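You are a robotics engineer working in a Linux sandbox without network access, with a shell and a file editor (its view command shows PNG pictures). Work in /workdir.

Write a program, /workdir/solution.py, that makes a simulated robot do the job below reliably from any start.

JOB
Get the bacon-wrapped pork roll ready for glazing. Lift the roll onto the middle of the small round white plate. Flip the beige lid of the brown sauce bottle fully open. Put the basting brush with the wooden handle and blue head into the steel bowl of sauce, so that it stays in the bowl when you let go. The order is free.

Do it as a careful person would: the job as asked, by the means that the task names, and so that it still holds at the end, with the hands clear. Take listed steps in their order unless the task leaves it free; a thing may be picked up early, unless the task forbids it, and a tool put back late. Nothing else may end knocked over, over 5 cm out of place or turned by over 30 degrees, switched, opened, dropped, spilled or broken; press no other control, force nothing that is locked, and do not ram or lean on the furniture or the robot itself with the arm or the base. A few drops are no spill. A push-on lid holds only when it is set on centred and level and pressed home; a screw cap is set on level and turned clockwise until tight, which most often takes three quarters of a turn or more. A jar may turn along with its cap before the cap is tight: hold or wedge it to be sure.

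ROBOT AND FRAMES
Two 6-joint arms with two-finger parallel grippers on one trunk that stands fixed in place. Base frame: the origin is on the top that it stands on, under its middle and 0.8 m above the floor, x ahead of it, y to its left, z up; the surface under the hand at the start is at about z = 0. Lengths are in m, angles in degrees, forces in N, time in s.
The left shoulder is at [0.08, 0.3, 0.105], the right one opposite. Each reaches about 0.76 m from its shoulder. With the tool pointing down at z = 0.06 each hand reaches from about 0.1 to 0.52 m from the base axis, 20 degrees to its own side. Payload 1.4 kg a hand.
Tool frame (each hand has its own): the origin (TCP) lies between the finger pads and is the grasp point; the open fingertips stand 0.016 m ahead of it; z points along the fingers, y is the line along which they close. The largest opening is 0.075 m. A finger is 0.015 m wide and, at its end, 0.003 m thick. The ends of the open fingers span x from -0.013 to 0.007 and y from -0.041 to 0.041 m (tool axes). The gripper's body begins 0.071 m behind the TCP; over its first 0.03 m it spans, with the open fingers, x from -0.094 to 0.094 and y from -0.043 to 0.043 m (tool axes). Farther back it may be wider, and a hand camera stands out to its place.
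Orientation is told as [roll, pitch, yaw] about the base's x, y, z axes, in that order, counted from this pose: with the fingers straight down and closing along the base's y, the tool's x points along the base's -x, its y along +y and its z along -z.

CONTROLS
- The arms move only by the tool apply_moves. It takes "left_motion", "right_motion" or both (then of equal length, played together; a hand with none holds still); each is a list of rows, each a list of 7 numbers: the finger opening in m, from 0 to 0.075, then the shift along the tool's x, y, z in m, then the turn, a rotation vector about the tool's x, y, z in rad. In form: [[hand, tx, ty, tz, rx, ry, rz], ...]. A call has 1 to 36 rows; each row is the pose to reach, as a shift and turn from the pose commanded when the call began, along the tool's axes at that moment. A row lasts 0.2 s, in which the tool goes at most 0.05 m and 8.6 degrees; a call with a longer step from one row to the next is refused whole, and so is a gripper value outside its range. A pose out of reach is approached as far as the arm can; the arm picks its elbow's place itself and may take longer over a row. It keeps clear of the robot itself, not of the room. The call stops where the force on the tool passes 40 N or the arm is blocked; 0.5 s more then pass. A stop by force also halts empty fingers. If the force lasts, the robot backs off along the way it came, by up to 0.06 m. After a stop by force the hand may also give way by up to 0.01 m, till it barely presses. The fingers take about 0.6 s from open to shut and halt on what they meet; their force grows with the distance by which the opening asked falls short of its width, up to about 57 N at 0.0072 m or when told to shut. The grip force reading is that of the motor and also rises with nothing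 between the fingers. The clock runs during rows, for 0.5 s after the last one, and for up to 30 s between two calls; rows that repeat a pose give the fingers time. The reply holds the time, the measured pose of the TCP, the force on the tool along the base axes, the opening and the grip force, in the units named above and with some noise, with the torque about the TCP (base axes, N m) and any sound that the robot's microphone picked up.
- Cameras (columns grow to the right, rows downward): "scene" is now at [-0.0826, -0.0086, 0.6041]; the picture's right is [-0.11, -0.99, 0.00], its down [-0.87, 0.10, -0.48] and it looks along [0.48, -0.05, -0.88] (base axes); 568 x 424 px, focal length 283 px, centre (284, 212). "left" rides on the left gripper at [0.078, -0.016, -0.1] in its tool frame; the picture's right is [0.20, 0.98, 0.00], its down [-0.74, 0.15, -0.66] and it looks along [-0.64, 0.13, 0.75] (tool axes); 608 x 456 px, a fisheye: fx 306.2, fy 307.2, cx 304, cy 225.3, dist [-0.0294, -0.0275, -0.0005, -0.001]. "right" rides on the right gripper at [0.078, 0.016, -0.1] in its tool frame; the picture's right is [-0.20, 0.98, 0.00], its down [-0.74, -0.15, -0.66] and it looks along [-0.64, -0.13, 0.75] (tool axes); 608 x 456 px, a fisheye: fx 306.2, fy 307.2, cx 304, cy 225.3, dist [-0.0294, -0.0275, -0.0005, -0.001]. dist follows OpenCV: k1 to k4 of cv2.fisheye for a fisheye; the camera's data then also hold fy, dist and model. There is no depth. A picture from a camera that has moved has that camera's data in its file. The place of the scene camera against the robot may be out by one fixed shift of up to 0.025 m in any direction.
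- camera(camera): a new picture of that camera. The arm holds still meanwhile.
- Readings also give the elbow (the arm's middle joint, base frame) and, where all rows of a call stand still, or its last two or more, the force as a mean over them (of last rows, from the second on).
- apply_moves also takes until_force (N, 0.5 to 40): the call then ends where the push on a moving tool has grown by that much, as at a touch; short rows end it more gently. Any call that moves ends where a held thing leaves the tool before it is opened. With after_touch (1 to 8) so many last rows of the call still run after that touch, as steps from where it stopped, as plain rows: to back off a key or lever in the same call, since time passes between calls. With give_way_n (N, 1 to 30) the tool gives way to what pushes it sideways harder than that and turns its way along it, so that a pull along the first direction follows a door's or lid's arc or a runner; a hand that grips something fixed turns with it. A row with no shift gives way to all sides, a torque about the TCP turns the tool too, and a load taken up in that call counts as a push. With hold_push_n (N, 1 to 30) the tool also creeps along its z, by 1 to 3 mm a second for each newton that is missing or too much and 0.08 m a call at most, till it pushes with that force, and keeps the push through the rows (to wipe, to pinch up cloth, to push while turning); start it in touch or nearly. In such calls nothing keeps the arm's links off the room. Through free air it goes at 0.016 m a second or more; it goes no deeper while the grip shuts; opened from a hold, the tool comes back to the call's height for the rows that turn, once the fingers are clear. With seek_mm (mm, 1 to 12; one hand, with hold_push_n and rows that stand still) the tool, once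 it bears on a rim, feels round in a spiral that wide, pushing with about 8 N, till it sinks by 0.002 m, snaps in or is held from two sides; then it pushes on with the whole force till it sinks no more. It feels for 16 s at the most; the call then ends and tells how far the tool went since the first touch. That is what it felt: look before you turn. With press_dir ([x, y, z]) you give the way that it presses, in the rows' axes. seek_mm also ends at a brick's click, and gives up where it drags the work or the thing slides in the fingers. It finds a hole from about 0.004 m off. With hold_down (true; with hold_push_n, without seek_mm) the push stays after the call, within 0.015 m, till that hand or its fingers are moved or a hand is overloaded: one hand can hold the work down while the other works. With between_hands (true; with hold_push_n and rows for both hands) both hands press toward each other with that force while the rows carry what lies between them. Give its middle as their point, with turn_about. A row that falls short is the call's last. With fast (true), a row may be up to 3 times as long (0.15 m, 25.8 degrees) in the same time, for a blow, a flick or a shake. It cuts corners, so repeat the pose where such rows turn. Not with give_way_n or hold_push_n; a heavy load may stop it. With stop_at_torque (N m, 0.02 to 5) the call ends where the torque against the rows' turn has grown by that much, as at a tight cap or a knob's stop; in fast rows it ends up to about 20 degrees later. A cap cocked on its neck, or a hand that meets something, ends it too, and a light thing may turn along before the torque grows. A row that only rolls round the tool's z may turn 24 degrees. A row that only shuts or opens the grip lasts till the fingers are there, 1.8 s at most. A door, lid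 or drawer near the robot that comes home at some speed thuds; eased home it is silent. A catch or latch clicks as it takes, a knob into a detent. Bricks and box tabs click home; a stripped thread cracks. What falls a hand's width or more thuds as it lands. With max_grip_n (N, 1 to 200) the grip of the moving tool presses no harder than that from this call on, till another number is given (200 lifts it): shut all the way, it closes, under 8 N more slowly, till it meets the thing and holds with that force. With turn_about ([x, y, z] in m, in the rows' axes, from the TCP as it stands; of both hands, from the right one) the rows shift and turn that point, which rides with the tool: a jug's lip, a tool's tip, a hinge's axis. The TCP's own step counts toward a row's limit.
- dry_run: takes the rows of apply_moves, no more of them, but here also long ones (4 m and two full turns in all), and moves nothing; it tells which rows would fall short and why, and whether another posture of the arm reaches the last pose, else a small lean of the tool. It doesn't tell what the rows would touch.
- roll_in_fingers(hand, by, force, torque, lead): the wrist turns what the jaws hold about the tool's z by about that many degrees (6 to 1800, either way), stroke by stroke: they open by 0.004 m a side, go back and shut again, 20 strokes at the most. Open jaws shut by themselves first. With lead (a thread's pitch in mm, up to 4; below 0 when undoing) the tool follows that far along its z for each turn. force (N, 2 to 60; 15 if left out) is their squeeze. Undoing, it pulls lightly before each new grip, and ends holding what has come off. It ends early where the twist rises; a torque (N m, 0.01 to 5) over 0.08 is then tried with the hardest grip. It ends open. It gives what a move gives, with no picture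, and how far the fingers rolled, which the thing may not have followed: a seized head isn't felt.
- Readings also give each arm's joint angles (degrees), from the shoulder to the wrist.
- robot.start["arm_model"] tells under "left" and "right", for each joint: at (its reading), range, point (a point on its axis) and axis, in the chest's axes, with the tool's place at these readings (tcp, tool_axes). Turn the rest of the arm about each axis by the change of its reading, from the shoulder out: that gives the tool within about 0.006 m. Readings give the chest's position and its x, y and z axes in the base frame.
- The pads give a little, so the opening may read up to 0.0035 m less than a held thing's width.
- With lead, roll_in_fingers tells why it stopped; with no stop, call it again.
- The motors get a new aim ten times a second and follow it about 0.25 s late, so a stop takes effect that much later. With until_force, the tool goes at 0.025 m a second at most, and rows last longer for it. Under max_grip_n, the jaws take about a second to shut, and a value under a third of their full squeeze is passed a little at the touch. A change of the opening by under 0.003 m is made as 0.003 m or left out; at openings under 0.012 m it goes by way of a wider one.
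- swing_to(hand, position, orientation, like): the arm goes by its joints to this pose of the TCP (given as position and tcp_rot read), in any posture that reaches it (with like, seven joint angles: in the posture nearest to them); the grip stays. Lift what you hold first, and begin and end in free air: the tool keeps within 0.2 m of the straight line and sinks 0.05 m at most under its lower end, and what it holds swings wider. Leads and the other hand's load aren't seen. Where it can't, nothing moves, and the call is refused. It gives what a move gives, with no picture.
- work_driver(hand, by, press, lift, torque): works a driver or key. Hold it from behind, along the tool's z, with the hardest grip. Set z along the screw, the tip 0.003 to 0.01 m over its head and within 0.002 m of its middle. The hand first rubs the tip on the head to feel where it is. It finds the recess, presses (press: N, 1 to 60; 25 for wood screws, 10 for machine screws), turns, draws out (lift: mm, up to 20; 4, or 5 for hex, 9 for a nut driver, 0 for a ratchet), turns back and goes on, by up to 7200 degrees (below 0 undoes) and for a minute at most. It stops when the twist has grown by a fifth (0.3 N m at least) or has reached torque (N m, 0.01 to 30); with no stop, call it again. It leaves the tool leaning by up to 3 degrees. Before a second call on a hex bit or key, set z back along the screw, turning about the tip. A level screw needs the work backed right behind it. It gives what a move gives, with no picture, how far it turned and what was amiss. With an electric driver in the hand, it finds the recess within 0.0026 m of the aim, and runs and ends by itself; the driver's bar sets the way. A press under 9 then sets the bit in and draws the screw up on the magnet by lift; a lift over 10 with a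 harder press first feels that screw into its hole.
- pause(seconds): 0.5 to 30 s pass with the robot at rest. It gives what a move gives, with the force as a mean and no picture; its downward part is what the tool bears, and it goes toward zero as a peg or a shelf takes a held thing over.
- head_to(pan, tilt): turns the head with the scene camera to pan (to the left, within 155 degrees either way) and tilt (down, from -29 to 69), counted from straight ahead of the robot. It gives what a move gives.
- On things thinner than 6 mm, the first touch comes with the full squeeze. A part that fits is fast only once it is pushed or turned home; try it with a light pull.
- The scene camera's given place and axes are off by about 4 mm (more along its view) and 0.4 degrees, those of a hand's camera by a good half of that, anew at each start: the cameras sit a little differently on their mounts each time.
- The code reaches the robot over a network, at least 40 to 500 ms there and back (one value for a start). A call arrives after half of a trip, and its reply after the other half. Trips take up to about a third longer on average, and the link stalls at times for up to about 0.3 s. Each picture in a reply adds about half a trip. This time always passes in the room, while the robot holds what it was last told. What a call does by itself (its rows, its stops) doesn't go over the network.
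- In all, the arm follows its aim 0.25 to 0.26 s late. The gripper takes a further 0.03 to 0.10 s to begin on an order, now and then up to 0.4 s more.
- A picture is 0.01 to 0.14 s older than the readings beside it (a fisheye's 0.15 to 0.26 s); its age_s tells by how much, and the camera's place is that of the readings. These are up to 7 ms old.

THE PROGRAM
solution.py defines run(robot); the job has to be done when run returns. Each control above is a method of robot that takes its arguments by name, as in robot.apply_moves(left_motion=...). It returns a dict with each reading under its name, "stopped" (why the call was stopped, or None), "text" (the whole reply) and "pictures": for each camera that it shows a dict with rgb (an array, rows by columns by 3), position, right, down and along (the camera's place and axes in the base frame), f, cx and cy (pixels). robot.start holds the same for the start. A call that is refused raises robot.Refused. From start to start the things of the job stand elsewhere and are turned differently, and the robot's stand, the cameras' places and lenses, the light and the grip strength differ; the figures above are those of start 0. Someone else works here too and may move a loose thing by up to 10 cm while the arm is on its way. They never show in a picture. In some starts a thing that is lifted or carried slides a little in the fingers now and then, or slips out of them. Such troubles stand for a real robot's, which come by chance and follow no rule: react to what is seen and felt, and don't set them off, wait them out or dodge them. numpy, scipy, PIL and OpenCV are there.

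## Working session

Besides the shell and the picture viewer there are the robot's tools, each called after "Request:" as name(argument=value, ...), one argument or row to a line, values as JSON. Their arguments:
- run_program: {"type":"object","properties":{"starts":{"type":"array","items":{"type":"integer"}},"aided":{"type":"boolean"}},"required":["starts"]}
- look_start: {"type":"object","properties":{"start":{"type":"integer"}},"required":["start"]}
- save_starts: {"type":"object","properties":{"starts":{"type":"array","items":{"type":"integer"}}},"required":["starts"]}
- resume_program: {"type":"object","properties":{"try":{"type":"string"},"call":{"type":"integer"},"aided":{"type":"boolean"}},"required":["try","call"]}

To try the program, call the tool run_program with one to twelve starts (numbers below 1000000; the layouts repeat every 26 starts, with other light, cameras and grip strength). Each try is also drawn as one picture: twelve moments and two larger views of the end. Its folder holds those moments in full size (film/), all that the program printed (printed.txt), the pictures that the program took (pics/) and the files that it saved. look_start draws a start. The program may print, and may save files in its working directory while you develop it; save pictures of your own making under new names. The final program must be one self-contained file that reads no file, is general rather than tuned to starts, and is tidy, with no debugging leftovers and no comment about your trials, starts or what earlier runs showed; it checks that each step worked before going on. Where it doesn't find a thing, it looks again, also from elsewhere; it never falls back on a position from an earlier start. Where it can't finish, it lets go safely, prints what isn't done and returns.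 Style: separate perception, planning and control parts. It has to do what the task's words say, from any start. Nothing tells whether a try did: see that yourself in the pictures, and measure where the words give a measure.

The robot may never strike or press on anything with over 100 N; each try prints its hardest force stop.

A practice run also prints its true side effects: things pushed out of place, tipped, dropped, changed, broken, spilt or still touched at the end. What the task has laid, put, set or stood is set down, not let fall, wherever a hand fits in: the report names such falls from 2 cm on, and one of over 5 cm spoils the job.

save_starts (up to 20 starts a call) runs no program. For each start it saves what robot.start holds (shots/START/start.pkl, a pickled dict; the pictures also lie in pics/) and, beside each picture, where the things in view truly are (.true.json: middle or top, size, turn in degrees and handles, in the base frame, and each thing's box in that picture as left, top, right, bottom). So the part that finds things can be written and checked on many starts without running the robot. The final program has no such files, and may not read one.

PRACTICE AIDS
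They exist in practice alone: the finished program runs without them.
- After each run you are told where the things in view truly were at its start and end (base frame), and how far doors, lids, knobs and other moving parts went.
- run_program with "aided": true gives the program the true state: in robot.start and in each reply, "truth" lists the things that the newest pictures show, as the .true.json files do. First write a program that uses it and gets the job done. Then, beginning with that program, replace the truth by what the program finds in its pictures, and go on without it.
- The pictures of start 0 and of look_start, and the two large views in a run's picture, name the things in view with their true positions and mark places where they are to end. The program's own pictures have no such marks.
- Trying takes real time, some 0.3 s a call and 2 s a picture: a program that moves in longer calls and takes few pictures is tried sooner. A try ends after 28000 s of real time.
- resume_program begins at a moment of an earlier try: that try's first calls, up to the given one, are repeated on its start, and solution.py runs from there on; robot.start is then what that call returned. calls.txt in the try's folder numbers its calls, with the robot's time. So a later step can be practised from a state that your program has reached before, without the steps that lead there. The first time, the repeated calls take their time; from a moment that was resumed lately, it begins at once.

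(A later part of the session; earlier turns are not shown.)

```bash
cd /workdir && ls -la . src dev && wc -l src/*.py dev/*.py && cat src/1_geometry.py
```

```text
.:
total 80
drwxr-xr-x 11 agent agent  4096 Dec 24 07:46 .
drwxr-xr-x 22 root  root   4096 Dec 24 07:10 ..
drwxr-xr-x  2 agent agent  4096 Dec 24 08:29 __pycache__
drwxr-xr-x  2 agent agent  4096 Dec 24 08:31 cal
drwxr-xr-x  2 agent agent  4096 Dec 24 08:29 dev
-rwxr-xr-x  1 agent agent    95 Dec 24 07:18 mk.sh
drwxr-xr-x  2 agent agent  4096 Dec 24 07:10 pics
drwxr-xr-x 26 agent agent  4096 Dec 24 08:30 runs
drwxr-xr-x 28 agent agent  4096 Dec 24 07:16 shots
-rw-r--r--  1 agent agent 30584 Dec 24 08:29 solution.py
drwxr-xr-x  2 agent agent  4096 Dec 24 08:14 src
drwxr-xr-x  3 agent agent  4096 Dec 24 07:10 start0
drwxr-xr-x  2 agent agent  4096 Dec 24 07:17 view

dev:
total 96
drwxr-xr-x  2 agent agent 4096 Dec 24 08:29 .
drwxr-xr-x 11 agent agent 4096 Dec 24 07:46 ..
-rw-r--r--  1 agent agent  144 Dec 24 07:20 all.py
-rw-r--r--  1 agent agent 3478 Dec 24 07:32 ba.py
-rw-r--r--  1 agent agent 4980 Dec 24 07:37 ba2.py
-rw-r--r--  1 agent agent  191 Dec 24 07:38 ba3.py
-rw-r--r--  1 agent agent 2183 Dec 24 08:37 base.py
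-rw-r--r--  1 agent agent 1425 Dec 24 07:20 cam.py
-rw-r--r--  1 agent agent 3102 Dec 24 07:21 ctl.py
-rw-r--r--  1 agent agent 1011 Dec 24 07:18 e1.py
-rw-r--r--  1 agent agent 1728 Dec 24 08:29 e10.py
-rw-r--r--  1 agent agent 1494 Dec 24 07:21 e2.py
-rw-r--r--  1 agent agent  371 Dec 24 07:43 e3.py
-rw-r--r--  1 agent agent  567 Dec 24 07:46 e4.py
-rw-r--r--  1 agent agent 1444 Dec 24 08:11 e5.py
-rw-r--r--  1 agent agent  440 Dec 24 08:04 e6.py
-rw-r--r--  1 agent agent 2364 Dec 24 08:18 e7.py
-rw-r--r--  1 agent agent 3762 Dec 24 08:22 e8.py
-rw-r--r--  1 agent agent 2284 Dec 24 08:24 e9.py
-rw-r--r--  1 agent agent 1961 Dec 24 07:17 lib.py
-rw-r--r--  1 agent agent  544 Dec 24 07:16 mont.py
-rw-r--r--  1 agent agent 2842 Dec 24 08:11 rec.py
-rw-r--r--  1 agent agent  967 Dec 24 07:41 t_cal.py

src:
total 56
drwxr-xr-x  2 agent agent  4096 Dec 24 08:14 .
drwxr-xr-x 11 agent agent  4096 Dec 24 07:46 ..
-rw-r--r--  1 agent agent  7458 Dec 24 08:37 1_geometry.py
-rw-r--r--  1 agent agent  7510 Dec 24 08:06 2_calibration.py
-rw-r--r--  1 agent agent 19450 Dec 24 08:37 3_perception.py
-rw-r--r--  1 agent agent  5614 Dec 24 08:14 4_control.py
-rw-r--r--  1 agent agent  2405 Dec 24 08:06 5_planning.py
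  186 src/1_geometry.py
  165 src/2_calibration.py
  404 src/3_perception.py
  149 src/4_control.py
   54 src/5_planning.py
    2 dev/all.py
   54 dev/ba.py
   66 dev/ba2.py
    1 dev/ba3.py
   33 dev/base.py
   24 dev/cam.py
   50 dev/ctl.py
   19 dev/e1.py
   25 dev/e10.py
   25 dev/e2.py
    8 dev/e3.py
   10 dev/e4.py
   22 dev/e5.py
    8 dev/e6.py
   40 dev/e7.py
   59 dev/e8.py
   33 dev/e9.py
   37 dev/lib.py
   10 dev/mont.py
   48 dev/rec.py
   15 dev/t_cal.py
 1547 total
"""Roll onto the plate, brush into the sauce bowl, sauce lid flipped open.

Parts: geometry, calibration, perception, control, planning, the three jobs.
Poses are (position, rotation matrix) in the base frame; m, N and degrees.
"""
import cv2
import numpy as np
from scipy import ndimage
from scipy.optimize import least_squares
from scipy.spatial.distance import cdist
from scipy.spatial.transform import Rotation

HANDS = ("left", "right")
UP = np.array([0.0, 0.0, 1.0])
TOOL_DOWN = np.diag([-1.0, 1.0, -1.0])
FULL_OPENING = 0.075
TIP_AHEAD = 0.016
# Sections through a finger in the tool frame: z, least x, greatest x, thickness.
FINGER_SECTIONS = [(0.0165, -0.003, 0.006, 0.0025), (0.0, -0.013, 0.0075, 0.006),
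                   (-0.02, -0.026, 0.0075, 0.016), (-0.035, -0.04, 0.0075, 0.024),
                   (-0.045, -0.06, 0.0075, 0.028), (-0.052, -0.096, 0.0075, 0.028),
                   (-0.066, -0.096, 0.0075, 0.028)]


class Trouble(Exception):
    """A step cannot be carried on as planned."""


# ---------------------------------------------------------------------------
# Geometry
# ---------------------------------------------------------------------------

def unit(v):
    v = np.asarray(v, float)
    return v / np.maximum(np.linalg.norm(v, axis=-1, keepdims=True), 1e-12)


def turn(axis, degrees):
    return cv2.Rodrigues(unit(axis) * np.radians(degrees))[0]


def angle_between(rot_a, rot_b):
    return np.degrees(np.arccos(np.clip((np.trace(rot_a.T @ rot_b) - 1) / 2, -1, 1)))


def wrap(degrees, period=360.0):
    return (degrees + period / 2) % period - period / 2


def heading(v):
    return np.degrees(np.arctan2(v[1], v[0]))


def level(degrees):
    """The horizontal unit vector with that heading."""
    return np.array([np.cos(np.radians(degrees)), np.sin(np.radians(degrees)), 0.0])


def at_height(p, z):
    return np.array([p[0], p[1], z], float)


def flat_distance(a, b):
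    return float(np.hypot(a[0] - b[0], a[1] - b[1]))


def pointing(azimuth, dip, spin=0.0):
    """Tool rotation with the fingers toward `azimuth` and `dip` below the horizontal."""
    return turn(UP, azimuth) @ turn([0, 1, 0], dip - 90) @ TOOL_DOWN @ turn(UP, spin)


def circle(centre, radius, count):
    a = np.linspace(0, 2 * np.pi, count, endpoint=False)
    return np.asarray(centre) + radius * np.c_[np.cos(a), np.sin(a), np.zeros(count)]


def straight(start, end, step, degrees):
    """Evenly spaced poses after `start` up to `end`."""
    spin = Rotation.from_matrix(start[1].T @ end[1]).as_rotvec()
    count = max(np.linalg.norm(end[0] - start[0]) / step,
                np.degrees(np.linalg.norm(spin)) / degrees)
    count = max(1, int(np.ceil(count)))
    return [(start[0] + (end[0] - start[0]) * k / count,
             start[1] @ cv2.Rodrigues(spin * k / count)[0]) for k in range(1, count + 1)]


class Chain:
    """Kinematics of one arm."""

    JOINTS = [0, 1, 3, 4, 5, 6]

    def __init__(self, start, hand):
        model = start["arm_model"][hand]
        chest = np.array(start["chest position"])
        axes = np.array(start["chest axes"]).T
        self.reference = np.array(model["at"])[self.JOINTS]
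        self.low, self.high = np.array(model["range"])[self.JOINTS].T
        self.points = np.array(model["point"])[self.JOINTS] @ axes.T + chest
        self.axes = unit(np.array(model["axis"])[self.JOINTS] @ axes.T)
        self.tcp = axes @ model["tcp"] + chest
        self.tool = Rotation.from_matrix(axes @ np.array(model["tool_axes"]).T).as_matrix()

    def links(self, q):
        """The tool's pose, and a point on each joint's axis with that axis."""
        rot, shift = np.eye(3), np.zeros(3)
        points, axes = [], []
        for point, axis, angle in zip(self.points, self.axes, np.radians(q - self.reference)):
            points.append(rot @ point + shift)
            axes.append(rot @ axis)
            step = cv2.Rodrigues(axis * angle)[0]
            shift = shift + rot @ (point - step @ point)
            rot = rot @ step
        return rot @ self.tcp + shift, rot @ self.tool, np.array(points), np.array(axes)

    def forward(self, q):
        return self.links(q)[:2]

    def inverse(self, pose, q):
        """The joint angles nearest to `q` that give `pose`, limits aside; None if out of reach."""
        for _ in range(40):
            p, rot, points, axes = self.links(q)
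            error = np.r_[pose[0] - p, 0.2 * cv2.Rodrigues(pose[1] @ rot.T)[0].ravel()]
            if np.linalg.norm(error) < 5e-5:
                return q
            jac = np.vstack([np.cross(axes, p - points).T, 0.2 * axes.T])
            step = np.degrees(np.linalg.solve(jac.T @ jac + 2e-5 * np.eye(6), jac.T @ error))
            q = q + step * min(1.0, 20 / np.abs(step).max())
        return None

    def slack(self, q):
        """Degrees to the nearest joint limit."""
        return float(np.min(np.minimum(q - self.low, self.high - q)))


class View:
    """A picture with its camera's model and pose."""

    def __init__(self, picture, pose=None):
        self.rgb = np.asarray(picture["rgb"])
        self.focal = np.array([picture["f"], picture.get("fy", picture["f"])], float)
        self.centre = np.array([picture["cx"], picture["cy"]]) - 0.5
        self.dist = picture["dist"] if picture.get("model") == "fisheye" else None
        axes = np.column_stack([picture["right"], picture["down"], picture["along"]])
        told = np.array(picture["position"], float), Rotation.from_matrix(axes).as_matrix()
        self.position, self.rot = told if pose is None else pose
        self.grey = np.full(3, 90.0)
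        self.maps = {}
        self.usable = np.ones(self.rgb.shape[:2], bool)
        if self.dist is not None:
            rows, cols = np.indices(self.usable.shape)
            self.usable = np.hypot(cols - self.centre[0], rows - self.centre[1]) < 0.96 * self.focal[0]

    def _bend(self, theta):
        k, t = self.dist, theta * theta
        return theta * (1 + t * (k[0] + t * (k[1] + t * (k[2] + t * k[3]))))

    def pixels_of_local(self, p):
        if self.dist is None:
            return p[..., :2] / np.maximum(p[..., 2:], 1e-4) * self.focal + self.centre
        r = np.maximum(np.hypot(p[..., 0], p[..., 1]), 1e-9)
        theta = np.arctan2(r, p[..., 2])
        bent = np.where(theta < 1.4, self._bend(theta), 4.0)
        return p[..., :2] * (bent / r)[..., None] * self.focal + self.centre

    def local_rays(self, pixels):
        m = (np.asarray(pixels, float) - self.centre) / self.focal
        if self.dist is None:
            return unit(np.concatenate([m, np.ones_like(m[..., :1])], -1))
        r = np.maximum(np.linalg.norm(m, axis=-1, keepdims=True), 1e-9)
        table = np.linspace(0, 1.4, 700)
        theta = np.interp(r, self._bend(table), table)
        return np.concatenate([m * np.sin(theta) / r, np.cos(theta)], -1)

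    def pixels(self, points):
        return self.pixels_of_local((np.asarray(points, float) - self.position) @ self.rot)

    def scale(self, point):
        """Pixels per metre at that point."""
        return self.focal[0] / np.linalg.norm(point - self.position)

    def sees(self, pixels):
        col, row = np.moveaxis(np.round(np.clip(pixels, -9, 9999)).astype(int), -1, 0)
        height, width = self.usable.shape
        inside = (col >= 1) & (col < width - 1) & (row >= 1) & (row < height - 1)
        return inside & self.usable[np.clip(row, 0, height - 1), np.clip(col, 0, width - 1)]
```

```bash
cd /workdir && cat src/2_calibration.py src/3_perception.py
```

```text
# ---------------------------------------------------------------------------
# Calibration: joint offsets and camera mounts, from the hands' own pictures
# ---------------------------------------------------------------------------

VISIBLE_TIP = np.array([0.0046, 0.0391, 0.016])
MATCHES_PER_PAIR = 40


def read_pose(reply, hand):
    rot = Rotation.from_euler("xyz", reply[hand + "_tcp_rot"], degrees=True).as_matrix()
    return np.array(reply[hand + "_position"], float), rot @ TOOL_DOWN


class HandModel:
    """Where a hand and its camera truly are, given the motor readings."""

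    SPREAD = np.array([1.2, 1.2, 1.2, 3, 2, 4, 0.004, 0.004, 0.004, 0.3, 0.3, 0.3])

    def __init__(self, start, hand):
        self.hand = hand
        self.chain = Chain(start, hand)
        self.lens = View(start["pictures"][hand])
        p, rot = read_pose(start, hand)
        self.told_mount = rot.T @ (self.lens.position - p), rot.T @ self.lens.rot
        self.errors = np.zeros(12)

    @property
    def offsets(self):
        return self.errors[:6]

    def motor_angles(self, reply):
        q = np.array(reply[self.hand + "_joint angles"])[Chain.JOINTS]
        finer = self.chain.inverse(read_pose(reply, self.hand), q)
        return q if finer is None or np.abs(finer - q).max() > 1 else finer

    def tool_pose(self, q):
        return self.chain.forward(q + self.offsets)

    def mount(self):
        return (self.told_mount[0] + self.errors[6:9],
                self.told_mount[1] @ cv2.Rodrigues(np.radians(self.errors[9:]))[0])

    def camera_pose(self, q):
        (p, rot), (place, axes) = self.tool_pose(q), self.mount()
        return p + rot @ place, rot @ axes

    def pixels_of_tool(self, points):
        place, axes = self.mount()
        return self.lens.pixels_of_local((np.asarray(points) - place) @ axes)

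    def tip_pixels(self):
        return self.pixels_of_tool([VISIBLE_TIP * [1, -1, 1], VISIBLE_TIP])

    def gripper_mask(self, opening):
        """Pixels that the hand's own fingers and body cover."""
        mask = np.zeros(self.lens.usable.shape, np.uint8)
        for side in (-1, 1):
            rings = [np.array([[x, side * (y + opening / 2), z] for x in (back, front)
                               for y in (-0.0008, thick + 0.0008)])
                     for z, back, front, thick in FINGER_SECTIONS[:-1]]
            for pair in zip(rings, rings[1:]):
                corners = np.round(self.pixels_of_tool(np.vstack(pair))).astype(np.int32)
                cv2.fillConvexPoly(mask, cv2.convexHull(corners), 1)
        mask[int(self.pixels_of_tool([-0.09, 0, -0.05])[1]):] = 1
        return mask.astype(bool)


def find_fingertips(greys, expected):
    """Pixels of the two open fingertips: what stays dark in all of a hand's pictures."""
    stack = np.percentile(greys, 80, axis=0).astype(np.float32)
    tips = []
    for (col, row), lean in zip(np.round(expected).astype(int), (0.25, -0.25)):
        corner = np.array([col - 30, row - 25])
        patch = stack[corner[1]:corner[1] + 65, corner[0]:corner[0] + 60]
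        patch = cv2.resize(patch, None, fx=4, fy=4, interpolation=cv2.INTER_CUBIC)
        dark = np.percentile(patch[-100:], 6)
        bright = np.percentile(patch[:60], 25)
        labels, count = ndimage.label(patch < (dark + bright) / 2)
        if count == 0 or bright < 1.3 * dark:
            return None
        rows, cols = np.nonzero(labels == np.argmax(np.bincount(labels.ravel())[1:]) + 1)
        reach = lean * cols - rows
        end = reach > reach.max() - 6
        tips.append(corner + (np.array([cols[end].mean(), rows[end].mean()]) + 0.5) / 4 - 0.5)
    tips = np.array(tips)
    return tips if np.abs(tips - expected).max() < 20 else None


class Calibration:
    """Fits both hand models to features seen from several postures."""

    def __init__(self, models):
        self.models = models
        self.sift = cv2.SIFT_create(1200, contrastThreshold=0.015)
        self.shots = []
        self.pairs = []

    def add(self, hand, q, view):
        grey = cv2.cvtColor(view.rgb, cv2.COLOR_RGB2GRAY)
        keys, codes = self.sift.detectAndCompute(grey, view.usable.astype(np.uint8))
        if len(keys) < 30:
            return
        rays = view.local_rays(np.array([key.pt for key in keys]) - 0.25)
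        for index, other in enumerate(self.shots):
            ours, theirs = self._match(rays, codes, other["rays"], other["codes"])
            if len(ours):
                self.pairs.append((len(self.shots), index, ours, theirs))
        self.shots.append({"hand": hand, "q": q, "grey": grey, "rays": rays, "codes": codes})

    @staticmethod
    def _match(rays_a, codes_a, rays_b, codes_b):
        found = np.array([(best.queryIdx, best.trainIdx) for best, second
                          in cv2.BFMatcher().knnMatch(codes_a, codes_b, 2)
                          if best.distance < 0.72 * second.distance])
        if len(found) < 20:
            return [], []
        a, b = rays_a[found[:, 0]], rays_b[found[:, 1]]
        _, inliers = cv2.findEssentialMat(a[:, :2] / a[:, 2:], b[:, :2] / b[:, 2:], np.eye(3),
                                          cv2.RANSAC, 0.999, 0.004)
        if inliers is None or inliers.sum() < 16:
            return [], []
        keep = np.flatnonzero(inliers)
        keep = keep[np.unique(np.linspace(0, len(keep) - 1, MATCHES_PER_PAIR).astype(int))]
        return a[keep], b[keep]

    def solve(self):
        """Updates the models; returns the median misfit in pixels."""
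        if len(self.pairs) < 8:
            return np.inf
        first = np.concatenate([[pair[0]] * len(pair[2]) for pair in self.pairs])
        second = np.concatenate([[pair[1]] * len(pair[2]) for pair in self.pairs])
        rays_a = np.vstack([pair[2] for pair in self.pairs])
        rays_b = np.vstack([pair[3] for pair in self.pairs])
        tips = {}
        for hand, model in self.models.items():
            greys = [shot["grey"] for shot in self.shots if shot["hand"] == hand]
            found = find_fingertips(greys, model.tip_pixels()) if len(greys) > 3 else None
            if found is not None:
                tips[hand] = found

        def misfit(x):
            for model, errors in zip(self.models.values(), x.reshape(-1, 12)):
                model.errors = errors * model.SPREAD
            poses = [self.models[shot["hand"]].camera_pose(shot["q"]) for shot in self.shots]
            places, rots = (np.array(part) for part in zip(*poses))
            a = np.einsum("nij,nj->ni", rots[first], rays_a)
            b = np.einsum("nij,nj->ni", rots[second], rays_b)
            base = places[second] - places[first]
            normal_a, normal_b = np.cross(base, a), np.cross(base, b)
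            scale = np.sqrt((normal_a ** 2 + normal_b ** 2).sum(1) + 1e-12)
            return self.models["left"].lens.focal[0] * (normal_a * b).sum(1) / scale

        def residuals(x, softness):
            off = misfit(x)
            robust = np.sign(off) * softness * np.sqrt(np.log1p((off / softness) ** 2))
            anchors = [8 * (self.models[hand].tip_pixels() - seen).ravel()
                       for hand, seen in tips.items()]
            return np.concatenate([robust, 3 * x, *anchors])

        x = np.concatenate([model.errors / model.SPREAD for model in self.models.values()])
        for softness in (6.0, 1.0):
            x = least_squares(residuals, x, args=(softness,), max_nfev=15, ftol=1e-4).x
        return float(np.median(np.abs(misfit(x))))



# ---------------------------------------------------------------------------
# Perception: colours, outlines and the five things
# ---------------------------------------------------------------------------

# A colour is a set of boxes over the three tones, see `tones`.
WHITE = (((0.55, 1.6), (-0.04, 0.03), (-0.09, 0.01)),)
BEIGE = (((-0.4, 1.0), (0.07, 0.14), (0.15, 0.3)), ((0.65, 1.3), (0.02, 0.12), (0.08, 0.2)))
BROWN = (((-1.6, -0.45), (0.25, 0.65), (-0.02, 0.22)),)
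TEAL = (((-1.2, -0.2), (-0.7, -0.15), (-0.25, 0.0)),)
WOOD = (((-0.3, 0.9), (0.17, 0.31), (0.24, 0.4)),)
BLUE = (((-0.9, 0.7), (-0.35, -0.12), (-0.6, -0.32)),)
SAUCE = (((-1.1, 0.7), (0.08, 0.8), (-0.12, 0.32)),)
MEAT = (((-1.1, 0.4), (0.3, 0.75), (0.04, 0.42)), ((-0.7, 0.5), (0.18, 0.3), (0.19, 0.28)))
CRUST = (((-1.0, 0.05), (0.32, 0.55), (0.24, 0.5)),)

WORKSPACE = np.array([0.38, 0.0]), np.array([0.27, 0.56])


def table_colour(views):
    """The commonest near-grey colour on the table in one camera's pictures."""
    spots = np.mgrid[0.1:0.5:0.005, -0.4:0.4:0.005, 0:1].reshape(3, -1).T
    colours = []
    for view in views:
        pixels = view.pixels(spots)
        col, row = np.round(pixels[view.sees(pixels)]).astype(int).T
        colours.append(cv2.blur(view.rgb, (5, 5))[row, col])
    colours = np.vstack(colours) + 3.0
    colours = colours[(colours.min(1) > 30) & (colours.max(1) < 200)]
    chroma = -np.diff(np.log(colours))
    middle = np.zeros(2)
    for reach in (0.25, 0.12, 0.06, 0.06):
        near = np.linalg.norm(chroma - middle, axis=1) < reach
        if not near.any():
            return np.full(3, 90.0)
        middle = np.median(chroma[near], axis=0)
    return np.exp(np.log(colours[near]).mean(0))


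def tones(view):
    """Per pixel, against the table's colour: log brightness, log red/green, log green/blue."""
    if "tones" not in view.maps:
        smooth = cv2.GaussianBlur(view.rgb.astype(np.float32), (0, 0), 0.8)
        r, g, b = np.moveaxis(np.log((smooth + 3) / view.grey), -1, 0)
        view.maps["tones"] = np.dstack([(r + g + b) / 3, r - g, g - b]).astype(np.float32)
    return view.maps["tones"]


def likeness(view, colour):
    """From 0 to 1 per pixel: how well it fits the colour."""
    if colour not in view.maps:
        best = 0.0
        for box in colour:
            low, high = np.float32(box).T
            outside = np.maximum(np.maximum(low - tones(view), tones(view) - high), 0)
            outside /= np.float32([0.15, 0.035, 0.035])
            best = np.maximum(best, np.exp(-0.5 * np.einsum("ijk,ijk->ij", outside, outside)))
        view.maps[colour] = best
    return view.maps[colour]


def sample(image, pixels):
    flat = np.asarray(pixels, np.float32).reshape(-1, pixels.shape[-2], 2)
    values = cv2.remap(image, flat[..., 0], flat[..., 1], cv2.INTER_LINEAR,
                       borderMode=cv2.BORDER_REPLICATE)
    return values.reshape(pixels.shape[:-1] + image.shape[2:])


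class Overhead:
    """Pictures laid out on level planes and averaged, for a coarse search."""

    CELL = 0.003

    def __init__(self, views, centre, half):
        self.views = views
        self.spots = np.stack(np.meshgrid(*(np.arange(c - h, c + h, self.CELL)
                                            for c, h in zip(centre, half))), -1)
        self.planes = {}

    def _average(self, z, layer):
        if z not in self.planes:
            points = np.dstack([self.spots, np.full(self.spots.shape[:2], z)])
            pixels = [np.float32(view.pixels(points)) for view in self.views]
            self.planes[z] = [(view, at, view.sees(at)) for view, at in zip(self.views, pixels)]
        total = sum(np.atleast_3d(layer(view, at)) * seen[..., None]
                    for view, at, seen in self.planes[z])
        count = sum(seen for _, _, seen in self.planes[z]) + 0.2
        return np.float32(total / count[..., None])

    def colour(self, colour, z):
        return self._average(z, lambda view, at: sample(likeness(view, colour), at))[..., 0]

    def _offsets(self, reach):
        steps = self.CELL * np.arange(-int(reach / self.CELL) - 1, int(reach / self.CELL) + 2)
        return np.meshgrid(steps, steps)

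    @staticmethod
    def _mean(layer, kernel):
        return cv2.filter2D(layer, -1, np.float32(kernel / np.abs(kernel).sum()),
                            borderType=cv2.BORDER_CONSTANT)

    def ring(self, layer, inner, outer):
        radius = np.hypot(*self._offsets(outer))
        return self._mean(layer, (radius >= inner) & (radius <= outer))

    def strip(self, layer, direction, start, end, inner, outer):
        """The mean from `start` to `end` along a heading, from `inner` to `outer` on both sides."""
        x, y = self._offsets(np.hypot(max(abs(start), abs(end)), outer))
        c, s, _ = level(direction)
        along, across = c * x + s * y, np.abs(c * y - s * x)
        return self._mean(layer, (along >= start) & (along <= end) & (across >= inner) & (across <= outer))

    def roundness(self, z, radius):
        """How far edges follow a level circle round each spot."""
        def directions(view, at):
            flat = sample(tones(view), at)
            gx, gy = cv2.Sobel(flat, -1, 1, 0), cv2.Sobel(flat, -1, 0, 1)
            strength = (gx * gx + gy * gy).sum(-1, keepdims=True) + 0.15
            return np.dstack([(gx * gx - gy * gy).sum(-1), (2 * gx * gy).sum(-1)]) / strength

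        edges = self._average(z, directions)
        x, y = self._offsets(radius + 0.009)
        band = np.exp(-0.5 * ((np.hypot(x, y) - radius) / 0.003) ** 2)
        twice = 2 * np.arctan2(y, x)
        return np.maximum(self._mean(edges[..., 0], band * np.cos(twice))
                          + self._mean(edges[..., 1], band * np.sin(twice)), 0)

    def peaks(self, scores, count=3):
        """The best spots, well apart, in a stack of score maps: (x, y, index of the map)."""
        scores = np.array(scores)
        best, found = scores.max(0), []
        least = 0.35 * best.max()
        while len(found) < count and best.max() > max(least, 1e-3):
            row, col = np.unravel_index(best.argmax(), best.shape)
            found.append((*self.spots[row, col], scores[:, row, col].argmax()))
            best[np.linalg.norm(self.spots - self.spots[row, col], axis=-1) < 0.035] = 0
        return found


def outward(loop):
    along = unit(np.roll(loop, -1, 0) - np.roll(loop, 1, 0))
    normals = np.c_[along[:, 1], -along[:, 0]]
    return normals * np.sign(((loop - loop.mean(0)) * normals).sum())


def edge_offsets(view, colour, pixels, normals, reach):
    """Along each outward normal: where a colour ends at an edge, and whether it does."""
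    steps = np.arange(-reach - 3.5, reach + 3.6, 0.5)
    where = pixels[:, None] + normals[:, None] * steps[:, None]
    values = sample(tones(view), where)
    change = np.linalg.norm(values[:, 8:-6] - values[:, 6:-8], axis=-1)
    score = np.sqrt(change) * (1 - 0.4 * (steps[7:-7] / reach) ** 2)
    if colour:
        like = ndimage.uniform_filter1d(sample(likeness(view, colour), where), 5)
        score *= like[:, 2:-12] * (1 - 0.8 * like[:, 12:-2])
    score = score[:, 1:-1] * (change[:, 1:-1] >= np.maximum(change[:, :-2], change[:, 2:]))
    index, best = np.arange(len(score)), score.argmax(1)
    before, peak, after = (change[index, best + k] for k in range(3))
    fine = np.clip(0.5 * (before - after) / np.minimum(before - 2 * peak + after, -1e-6), -1, 1)
    return steps[best + 8] + 0.5 * fine, score[index, best] > (0.09 if colour else 0.2)


def damped(misses, softness):
    """Residuals whose squares grow only slowly beyond `softness`, so that outliers weigh little."""
    return np.sign(misses) * np.sqrt(np.log1p((misses / softness) ** 2))


def cylinder_outline(view, start, end, radius, arc=16, side=12):
    """The silhouette of a cylinder, as a loop of points."""
    axis = unit(end - start)
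    beyond = (view.position - start) @ axis
    toward = view.position - start - beyond * axis
    half = np.arccos(min(1.0, radius / max(np.linalg.norm(toward), 1e-6)))
    near, far = np.linspace(-half, half, arc), -np.linspace(half, 2 * np.pi - half, arc)
    first = far if beyond < 0 else near
    last = far if beyond > np.linalg.norm(end - start) else near
    between = np.linspace(0, 1, side + 2)[1:-1]
    a = np.r_[first, np.full(side, half), last[::-1], np.full(side, -half)][:, None]
    share = np.r_[np.zeros(arc), between, np.ones(arc), between[::-1]][:, None]
    return start + share * (end - start) + radius * (np.cos(a) * unit(toward)
                                                     + np.sin(a) * np.cross(axis, unit(toward)))


class Thing:
    """Something to be found. Its `state` begins with x, y and z of its reference point."""

    name = ""
    spread = ()       # how far each number of the state may stray from a guess
    tolerance = 0.0015  # how far the real outline may lie from the modelled one
    enough = 0.5      # share of the outline that has to be seen for a find

    def __init__(self):
        self.state = None

    @property
    def place(self):
        return self.state[:3]

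    def guesses(self, overhead):
        raise NotImplementedError

    def loops(self, view, state):
        """The outline in that view: loops of points, each with the colour inside or None."""
        raise NotImplementedError

    def _points(self, view, state):
        return view.pixels(np.vstack([loop for loop, _ in self.loops(view, state)]))

    def _edges(self, view, state, reach):
        """Edge pixels near the outline, the outline's normals, which were found, which are in view."""
        reach = float(np.clip(reach * view.scale(state[:3]), 2.5, 40))
        parts = []
        for loop, colour in self.loops(view, state):
            pixels = view.pixels(loop)
            normals = outward(pixels)
            offsets, found = edge_offsets(view, colour, pixels, normals, reach)
            hits = pixels + normals * offsets[:, None]
            seen = view.sees(pixels) & view.sees(hits + 3 * normals) & view.sees(hits - 3 * normals)
            parts.append((hits, normals, found & seen, seen))
        return [np.concatenate(column) for column in zip(*parts)]

    def fit(self, views, guess, spread=None):
        """Moves the outline onto the pictures' edges: the state and the share that fits."""
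        guess = np.asarray(guess, float)
        spread = np.asarray(self.spread if spread is None else spread)
        shown = [view.sees(self._points(view, guess)).mean() for view in views]
        worth = [share ** 2 * view.scale(guess[:3]) for share, view in zip(shown, views)]
        views = [views[k] for k in np.argsort(worth)[::-1][:5] if shown[k] > 0.25]
        if not views:
            return guess, 0.0
        shift = np.zeros(len(guess))
        slack = [0.7 + self.tolerance * view.scale(guess[:3]) for view in views]
        for reach in (0.012, 0.008, 0.004, 0.002):
            edges = [self._edges(view, guess + shift * spread, reach + self.tolerance) for view in views]
            if sum(found.sum() for _, _, found, _ in edges) < 12:
                return guess, 0.0

            def misses(trial):
                return np.concatenate([
                    ((self._points(view, guess + trial * spread) - hits) * normals).sum(1)[found] / give
                    for view, give, (hits, normals, found, _) in zip(views, slack, edges)])

            softness = max(0.6, 0.3 * reach / self.tolerance)
            shift = least_squares(lambda trial: np.r_[damped(misses(trial), softness), 0.5 * trial],
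                                  shift, max_nfev=12, ftol=1e-3).x
        seen = max(sum(seen.sum() for *_, seen in edges), 0.4 * len(edges[0][0]))
        return guess + shift * spread, float((np.abs(misses(shift)) < 1).sum() / seen)

    def detect(self, views, centre=WORKSPACE[0], half=WORKSPACE[1]):
        """The best fitting state in that area, or None."""
        fits = [self.fit(views, guess) for guess in self.guesses(Overhead(views, centre, half))]
        state, support = max(fits, key=lambda fit: fit[1], default=(None, 0.0))
        self.support = support
        return state if support >= self.enough else None


class Plate(Thing):
    """State: the middle of its rim."""

    name = "plate"
    RADIUS, HEIGHT, FLOOR = 0.09, 0.02, 0.006
    spread = (0.02, 0.02, 0.004)

    def guesses(self, overhead):
        white = overhead.colour(WHITE, self.HEIGHT)
        contrast = (overhead.ring(white, 0.6 * self.RADIUS, 0.92 * self.RADIUS)
                    - overhead.ring(white, 1.08 * self.RADIUS, 1.25 * self.RADIUS))
        score = contrast * overhead.roundness(self.HEIGHT, self.RADIUS)
        return [(x, y, self.HEIGHT) for x, y, _ in overhead.peaks([score])]

    def loops(self, view, state):
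        return [(circle(state[:3], self.RADIUS, 72), WHITE)]


class Bowl(Thing):
    """State: the middle of its rim."""

    name = "bowl"
    RADIUS, HEIGHT = 0.059, 0.053
    spread = (0.02, 0.02, 0.004)

    def guesses(self, overhead):
        sauce = overhead.colour(SAUCE, 0.6 * self.HEIGHT)
        around = overhead.ring(sauce, self.RADIUS, 1.25 * self.RADIUS)
        contrast = overhead.ring(sauce, 0, 0.6 * self.RADIUS) - 0.7 * around
        score = contrast * overhead.roundness(self.HEIGHT, self.RADIUS)
        return [(x, y, self.HEIGHT) for x, y, _ in overhead.peaks([score])]

    def loops(self, view, state):
        return [(circle(state[:3], self.RADIUS, 72), None)]


class Roll(Thing):
    """State: its middle and the heading of its length."""

    name = "roll"
    RADIUS, LENGTH = 0.025, 0.095
    spread = (0.02, 0.02, 0.012, 20)
    tolerance = 0.0035

    def guesses(self, overhead):
        cases = [(z, direction) for z in (0.028, 0.045) for direction in range(0, 180, 15)]
        layers = {z: (overhead.colour(MEAT, z), overhead.colour(CRUST, z + 0.6 * self.RADIUS))
                  for z, _ in cases[::12]}
        scores = []
        for z, direction in cases:
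            meat, crust = layers[z]
            half, radius = self.LENGTH / 2, self.RADIUS
            body = overhead.strip(meat, direction, -half, half, 0, 0.9 * radius)
            around = overhead.strip(meat, direction, -half, half, 1.5 * radius, 2.2 * radius)
            ends = overhead.ring(meat, 1.35 * half, 1.7 * half)
            top = overhead.strip(crust, direction, -0.7 * half, 0.7 * half, 0, 0.6 * radius)
            scores.append((body - 0.6 * (around + ends)) * (0.1 + top))
        return [(x, y, *cases[k]) for x, y, k in overhead.peaks(scores)]

    def loops(self, view, state):
        half = level(state[3]) * self.LENGTH / 2
        return [(cylinder_outline(view, state[:3] - half, state[:3] + half, self.RADIUS, 14, 20), MEAT)]


class Brush(Thing):
    """State: its middle, then heading and slope of the way from the handle to the head."""

    name = "brush"
    HALF_LENGTH, FERRULE, HEAD_HALF_WIDTH, HALF_THICKNESS = 0.103, 0.047, 0.0175, 0.0045
    HANDLE = ((-0.103, -0.101, -0.097, -0.09, -0.05, -0.02, 0.0, 0.02, 0.047),
              (0.001, 0.0055, 0.0083, 0.0091, 0.0085, 0.008, 0.0085, 0.0098, 0.0122))
    spread = (0.02, 0.02, 0.015, 15, 12)

    @staticmethod
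    def axes(state):
        """Columns: toward the head, across, and the normal of its flat side."""
        return turn(UP, state[3]) @ turn([0, 1, 0], -state[4])

    def guesses(self, overhead):
        # Heights of the ferrule's edge and slopes: flat, propped up, in the bowl, leaning on it.
        stances = ((0.006, 0), (0.03, 10), (0.036, -28), (0.065, 25))
        cases, scores = [], []
        for z, slope in stances:
            rise, run = np.sin(np.radians(slope)), np.cos(np.radians(slope))
            blue = overhead.colour(BLUE, z + 0.008 * rise)
            woods = [(s, overhead.colour(WOOD, round(z + s * rise, 3))) for s in (-0.025, -0.075)]
            for direction in range(0, 360, 10):
                head = overhead.strip(blue, direction, 0.002, 0.018, 0, 0.014)
                handle = sum(overhead.strip(wood, direction, (s - 0.024) * run, (s + 0.024) * run, 0, 0.007)
                             for s, wood in woods)
                cases.append((z, direction, slope))
                scores.append(head * handle)
        found = [(x, y, *cases[k]) for x, y, k in overhead.peaks(scores)]
        return [(*(state[:3] - self.FERRULE * self.axes(state)[:, 0]), *state[3:])
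                for state in np.array(found)]

    def loops(self, view, state):
        s = np.r_[self.HANDLE[0][:3], np.linspace(-0.09, self.FERRULE - 0.003, 22)]
        side = np.c_[s, np.interp(s, *self.HANDLE)]
        across = np.linspace(1, -1, 7)
        handle = np.vstack([side, np.c_[np.full(5, self.FERRULE), 0.012 * across[1:-1]], side[::-1] * [1, -1]])
        side = np.c_[np.linspace(self.FERRULE + 0.003, self.HALF_LENGTH - 0.003, 7), np.full(7, self.HEAD_HALF_WIDTH)]
        head = np.vstack([side, np.c_[np.full(7, self.HALF_LENGTH), 0.015 * across], side[::-1] * [1, -1],
                          np.c_[np.full(7, self.FERRULE), -0.015 * across]])
        axes = self.axes(state)
        loops = []
        for flat, colour in ((handle, WOOD), (head, BLUE)):
            # Where its side wall shows, the lower edge is the silhouette; elsewhere the upper one.
            sight = unit((view.position - state[:3]) @ axes - np.c_[flat, np.zeros(len(flat))])
            facing = np.tanh(4 * (outward(flat) * sight[:, :2]).sum(1)) * np.sign(sight[:, 2])
            depth = np.where(np.isclose(flat[:, 0], self.FERRULE), -np.sign(sight[:, 2]), facing)
            loops.append((state[:3] + np.c_[flat, -0.7 * self.HALF_THICKNESS * depth] @ axes.T, colour))
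        return loops


class Bottle(Thing):
    """State: the middle of the seam under its lid."""

    name = "bottle"
    RADIUS, SEAM = 0.03, 0.187
    CAP_RADIUS, CAP_HEIGHT, LID_HEIGHT = 0.021, 0.018, 0.007
    PROFILE = ((-0.165, -0.055, -0.045, -0.035, -0.025, -0.019),
               (0.03, 0.03, 0.029, 0.0265, 0.0225, 0.019))
    spread = (0.02, 0.02, 0.004)

    def guesses(self, overhead):
        beige = overhead.colour(BEIGE, self.SEAM - 0.005)
        cap = overhead.ring(beige, 0, 0.7 * self.CAP_RADIUS) - 0.7 * overhead.ring(beige, 0.03, 0.04)
        shoulder = overhead.ring(overhead.colour(BROWN, self.SEAM - 0.06), 0, 0.7 * self.RADIUS)
        return [(x, y, self.SEAM) for x, y, _ in overhead.peaks([cap * shoulder])]

    def loops(self, view, state):
        toward = view.position - state[:3]
        z = np.linspace(-0.15, -0.022, 20)
        radius = np.interp(z, *self.PROFILE)
        flare = np.gradient(radius, z) * (toward[2] - z)
        half = np.arccos(np.clip((radius + flare) / np.hypot(*toward[:2]), -1, 1))
        body = np.c_[np.r_[half, -half[::-1]], np.r_[radius, radius[::-1]], np.r_[z, z[::-1]]]
        half = np.arccos(min(1.0, self.CAP_RADIUS / np.hypot(*toward[:2])))
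        z = np.linspace(-self.CAP_HEIGHT, 0, 10)[1:]
        cap = np.c_[np.r_[np.full(9, half), np.arcsin(np.linspace(0.95, -0.95, 22)) * half / (np.pi / 2), np.full(9, -half)],
                    np.full(40, self.CAP_RADIUS), np.r_[z[::-1], np.full(22, -self.CAP_HEIGHT), z]]
        loops = []
        for (a, r, z), colour in ((body.T, BROWN + BEIGE + TEAL), (cap.T, BEIGE)):
            a = a + np.arctan2(toward[1], toward[0])
            loops.append((state[:3] + np.c_[r * np.cos(a), r * np.sin(a), z], colour))
        return loops
```

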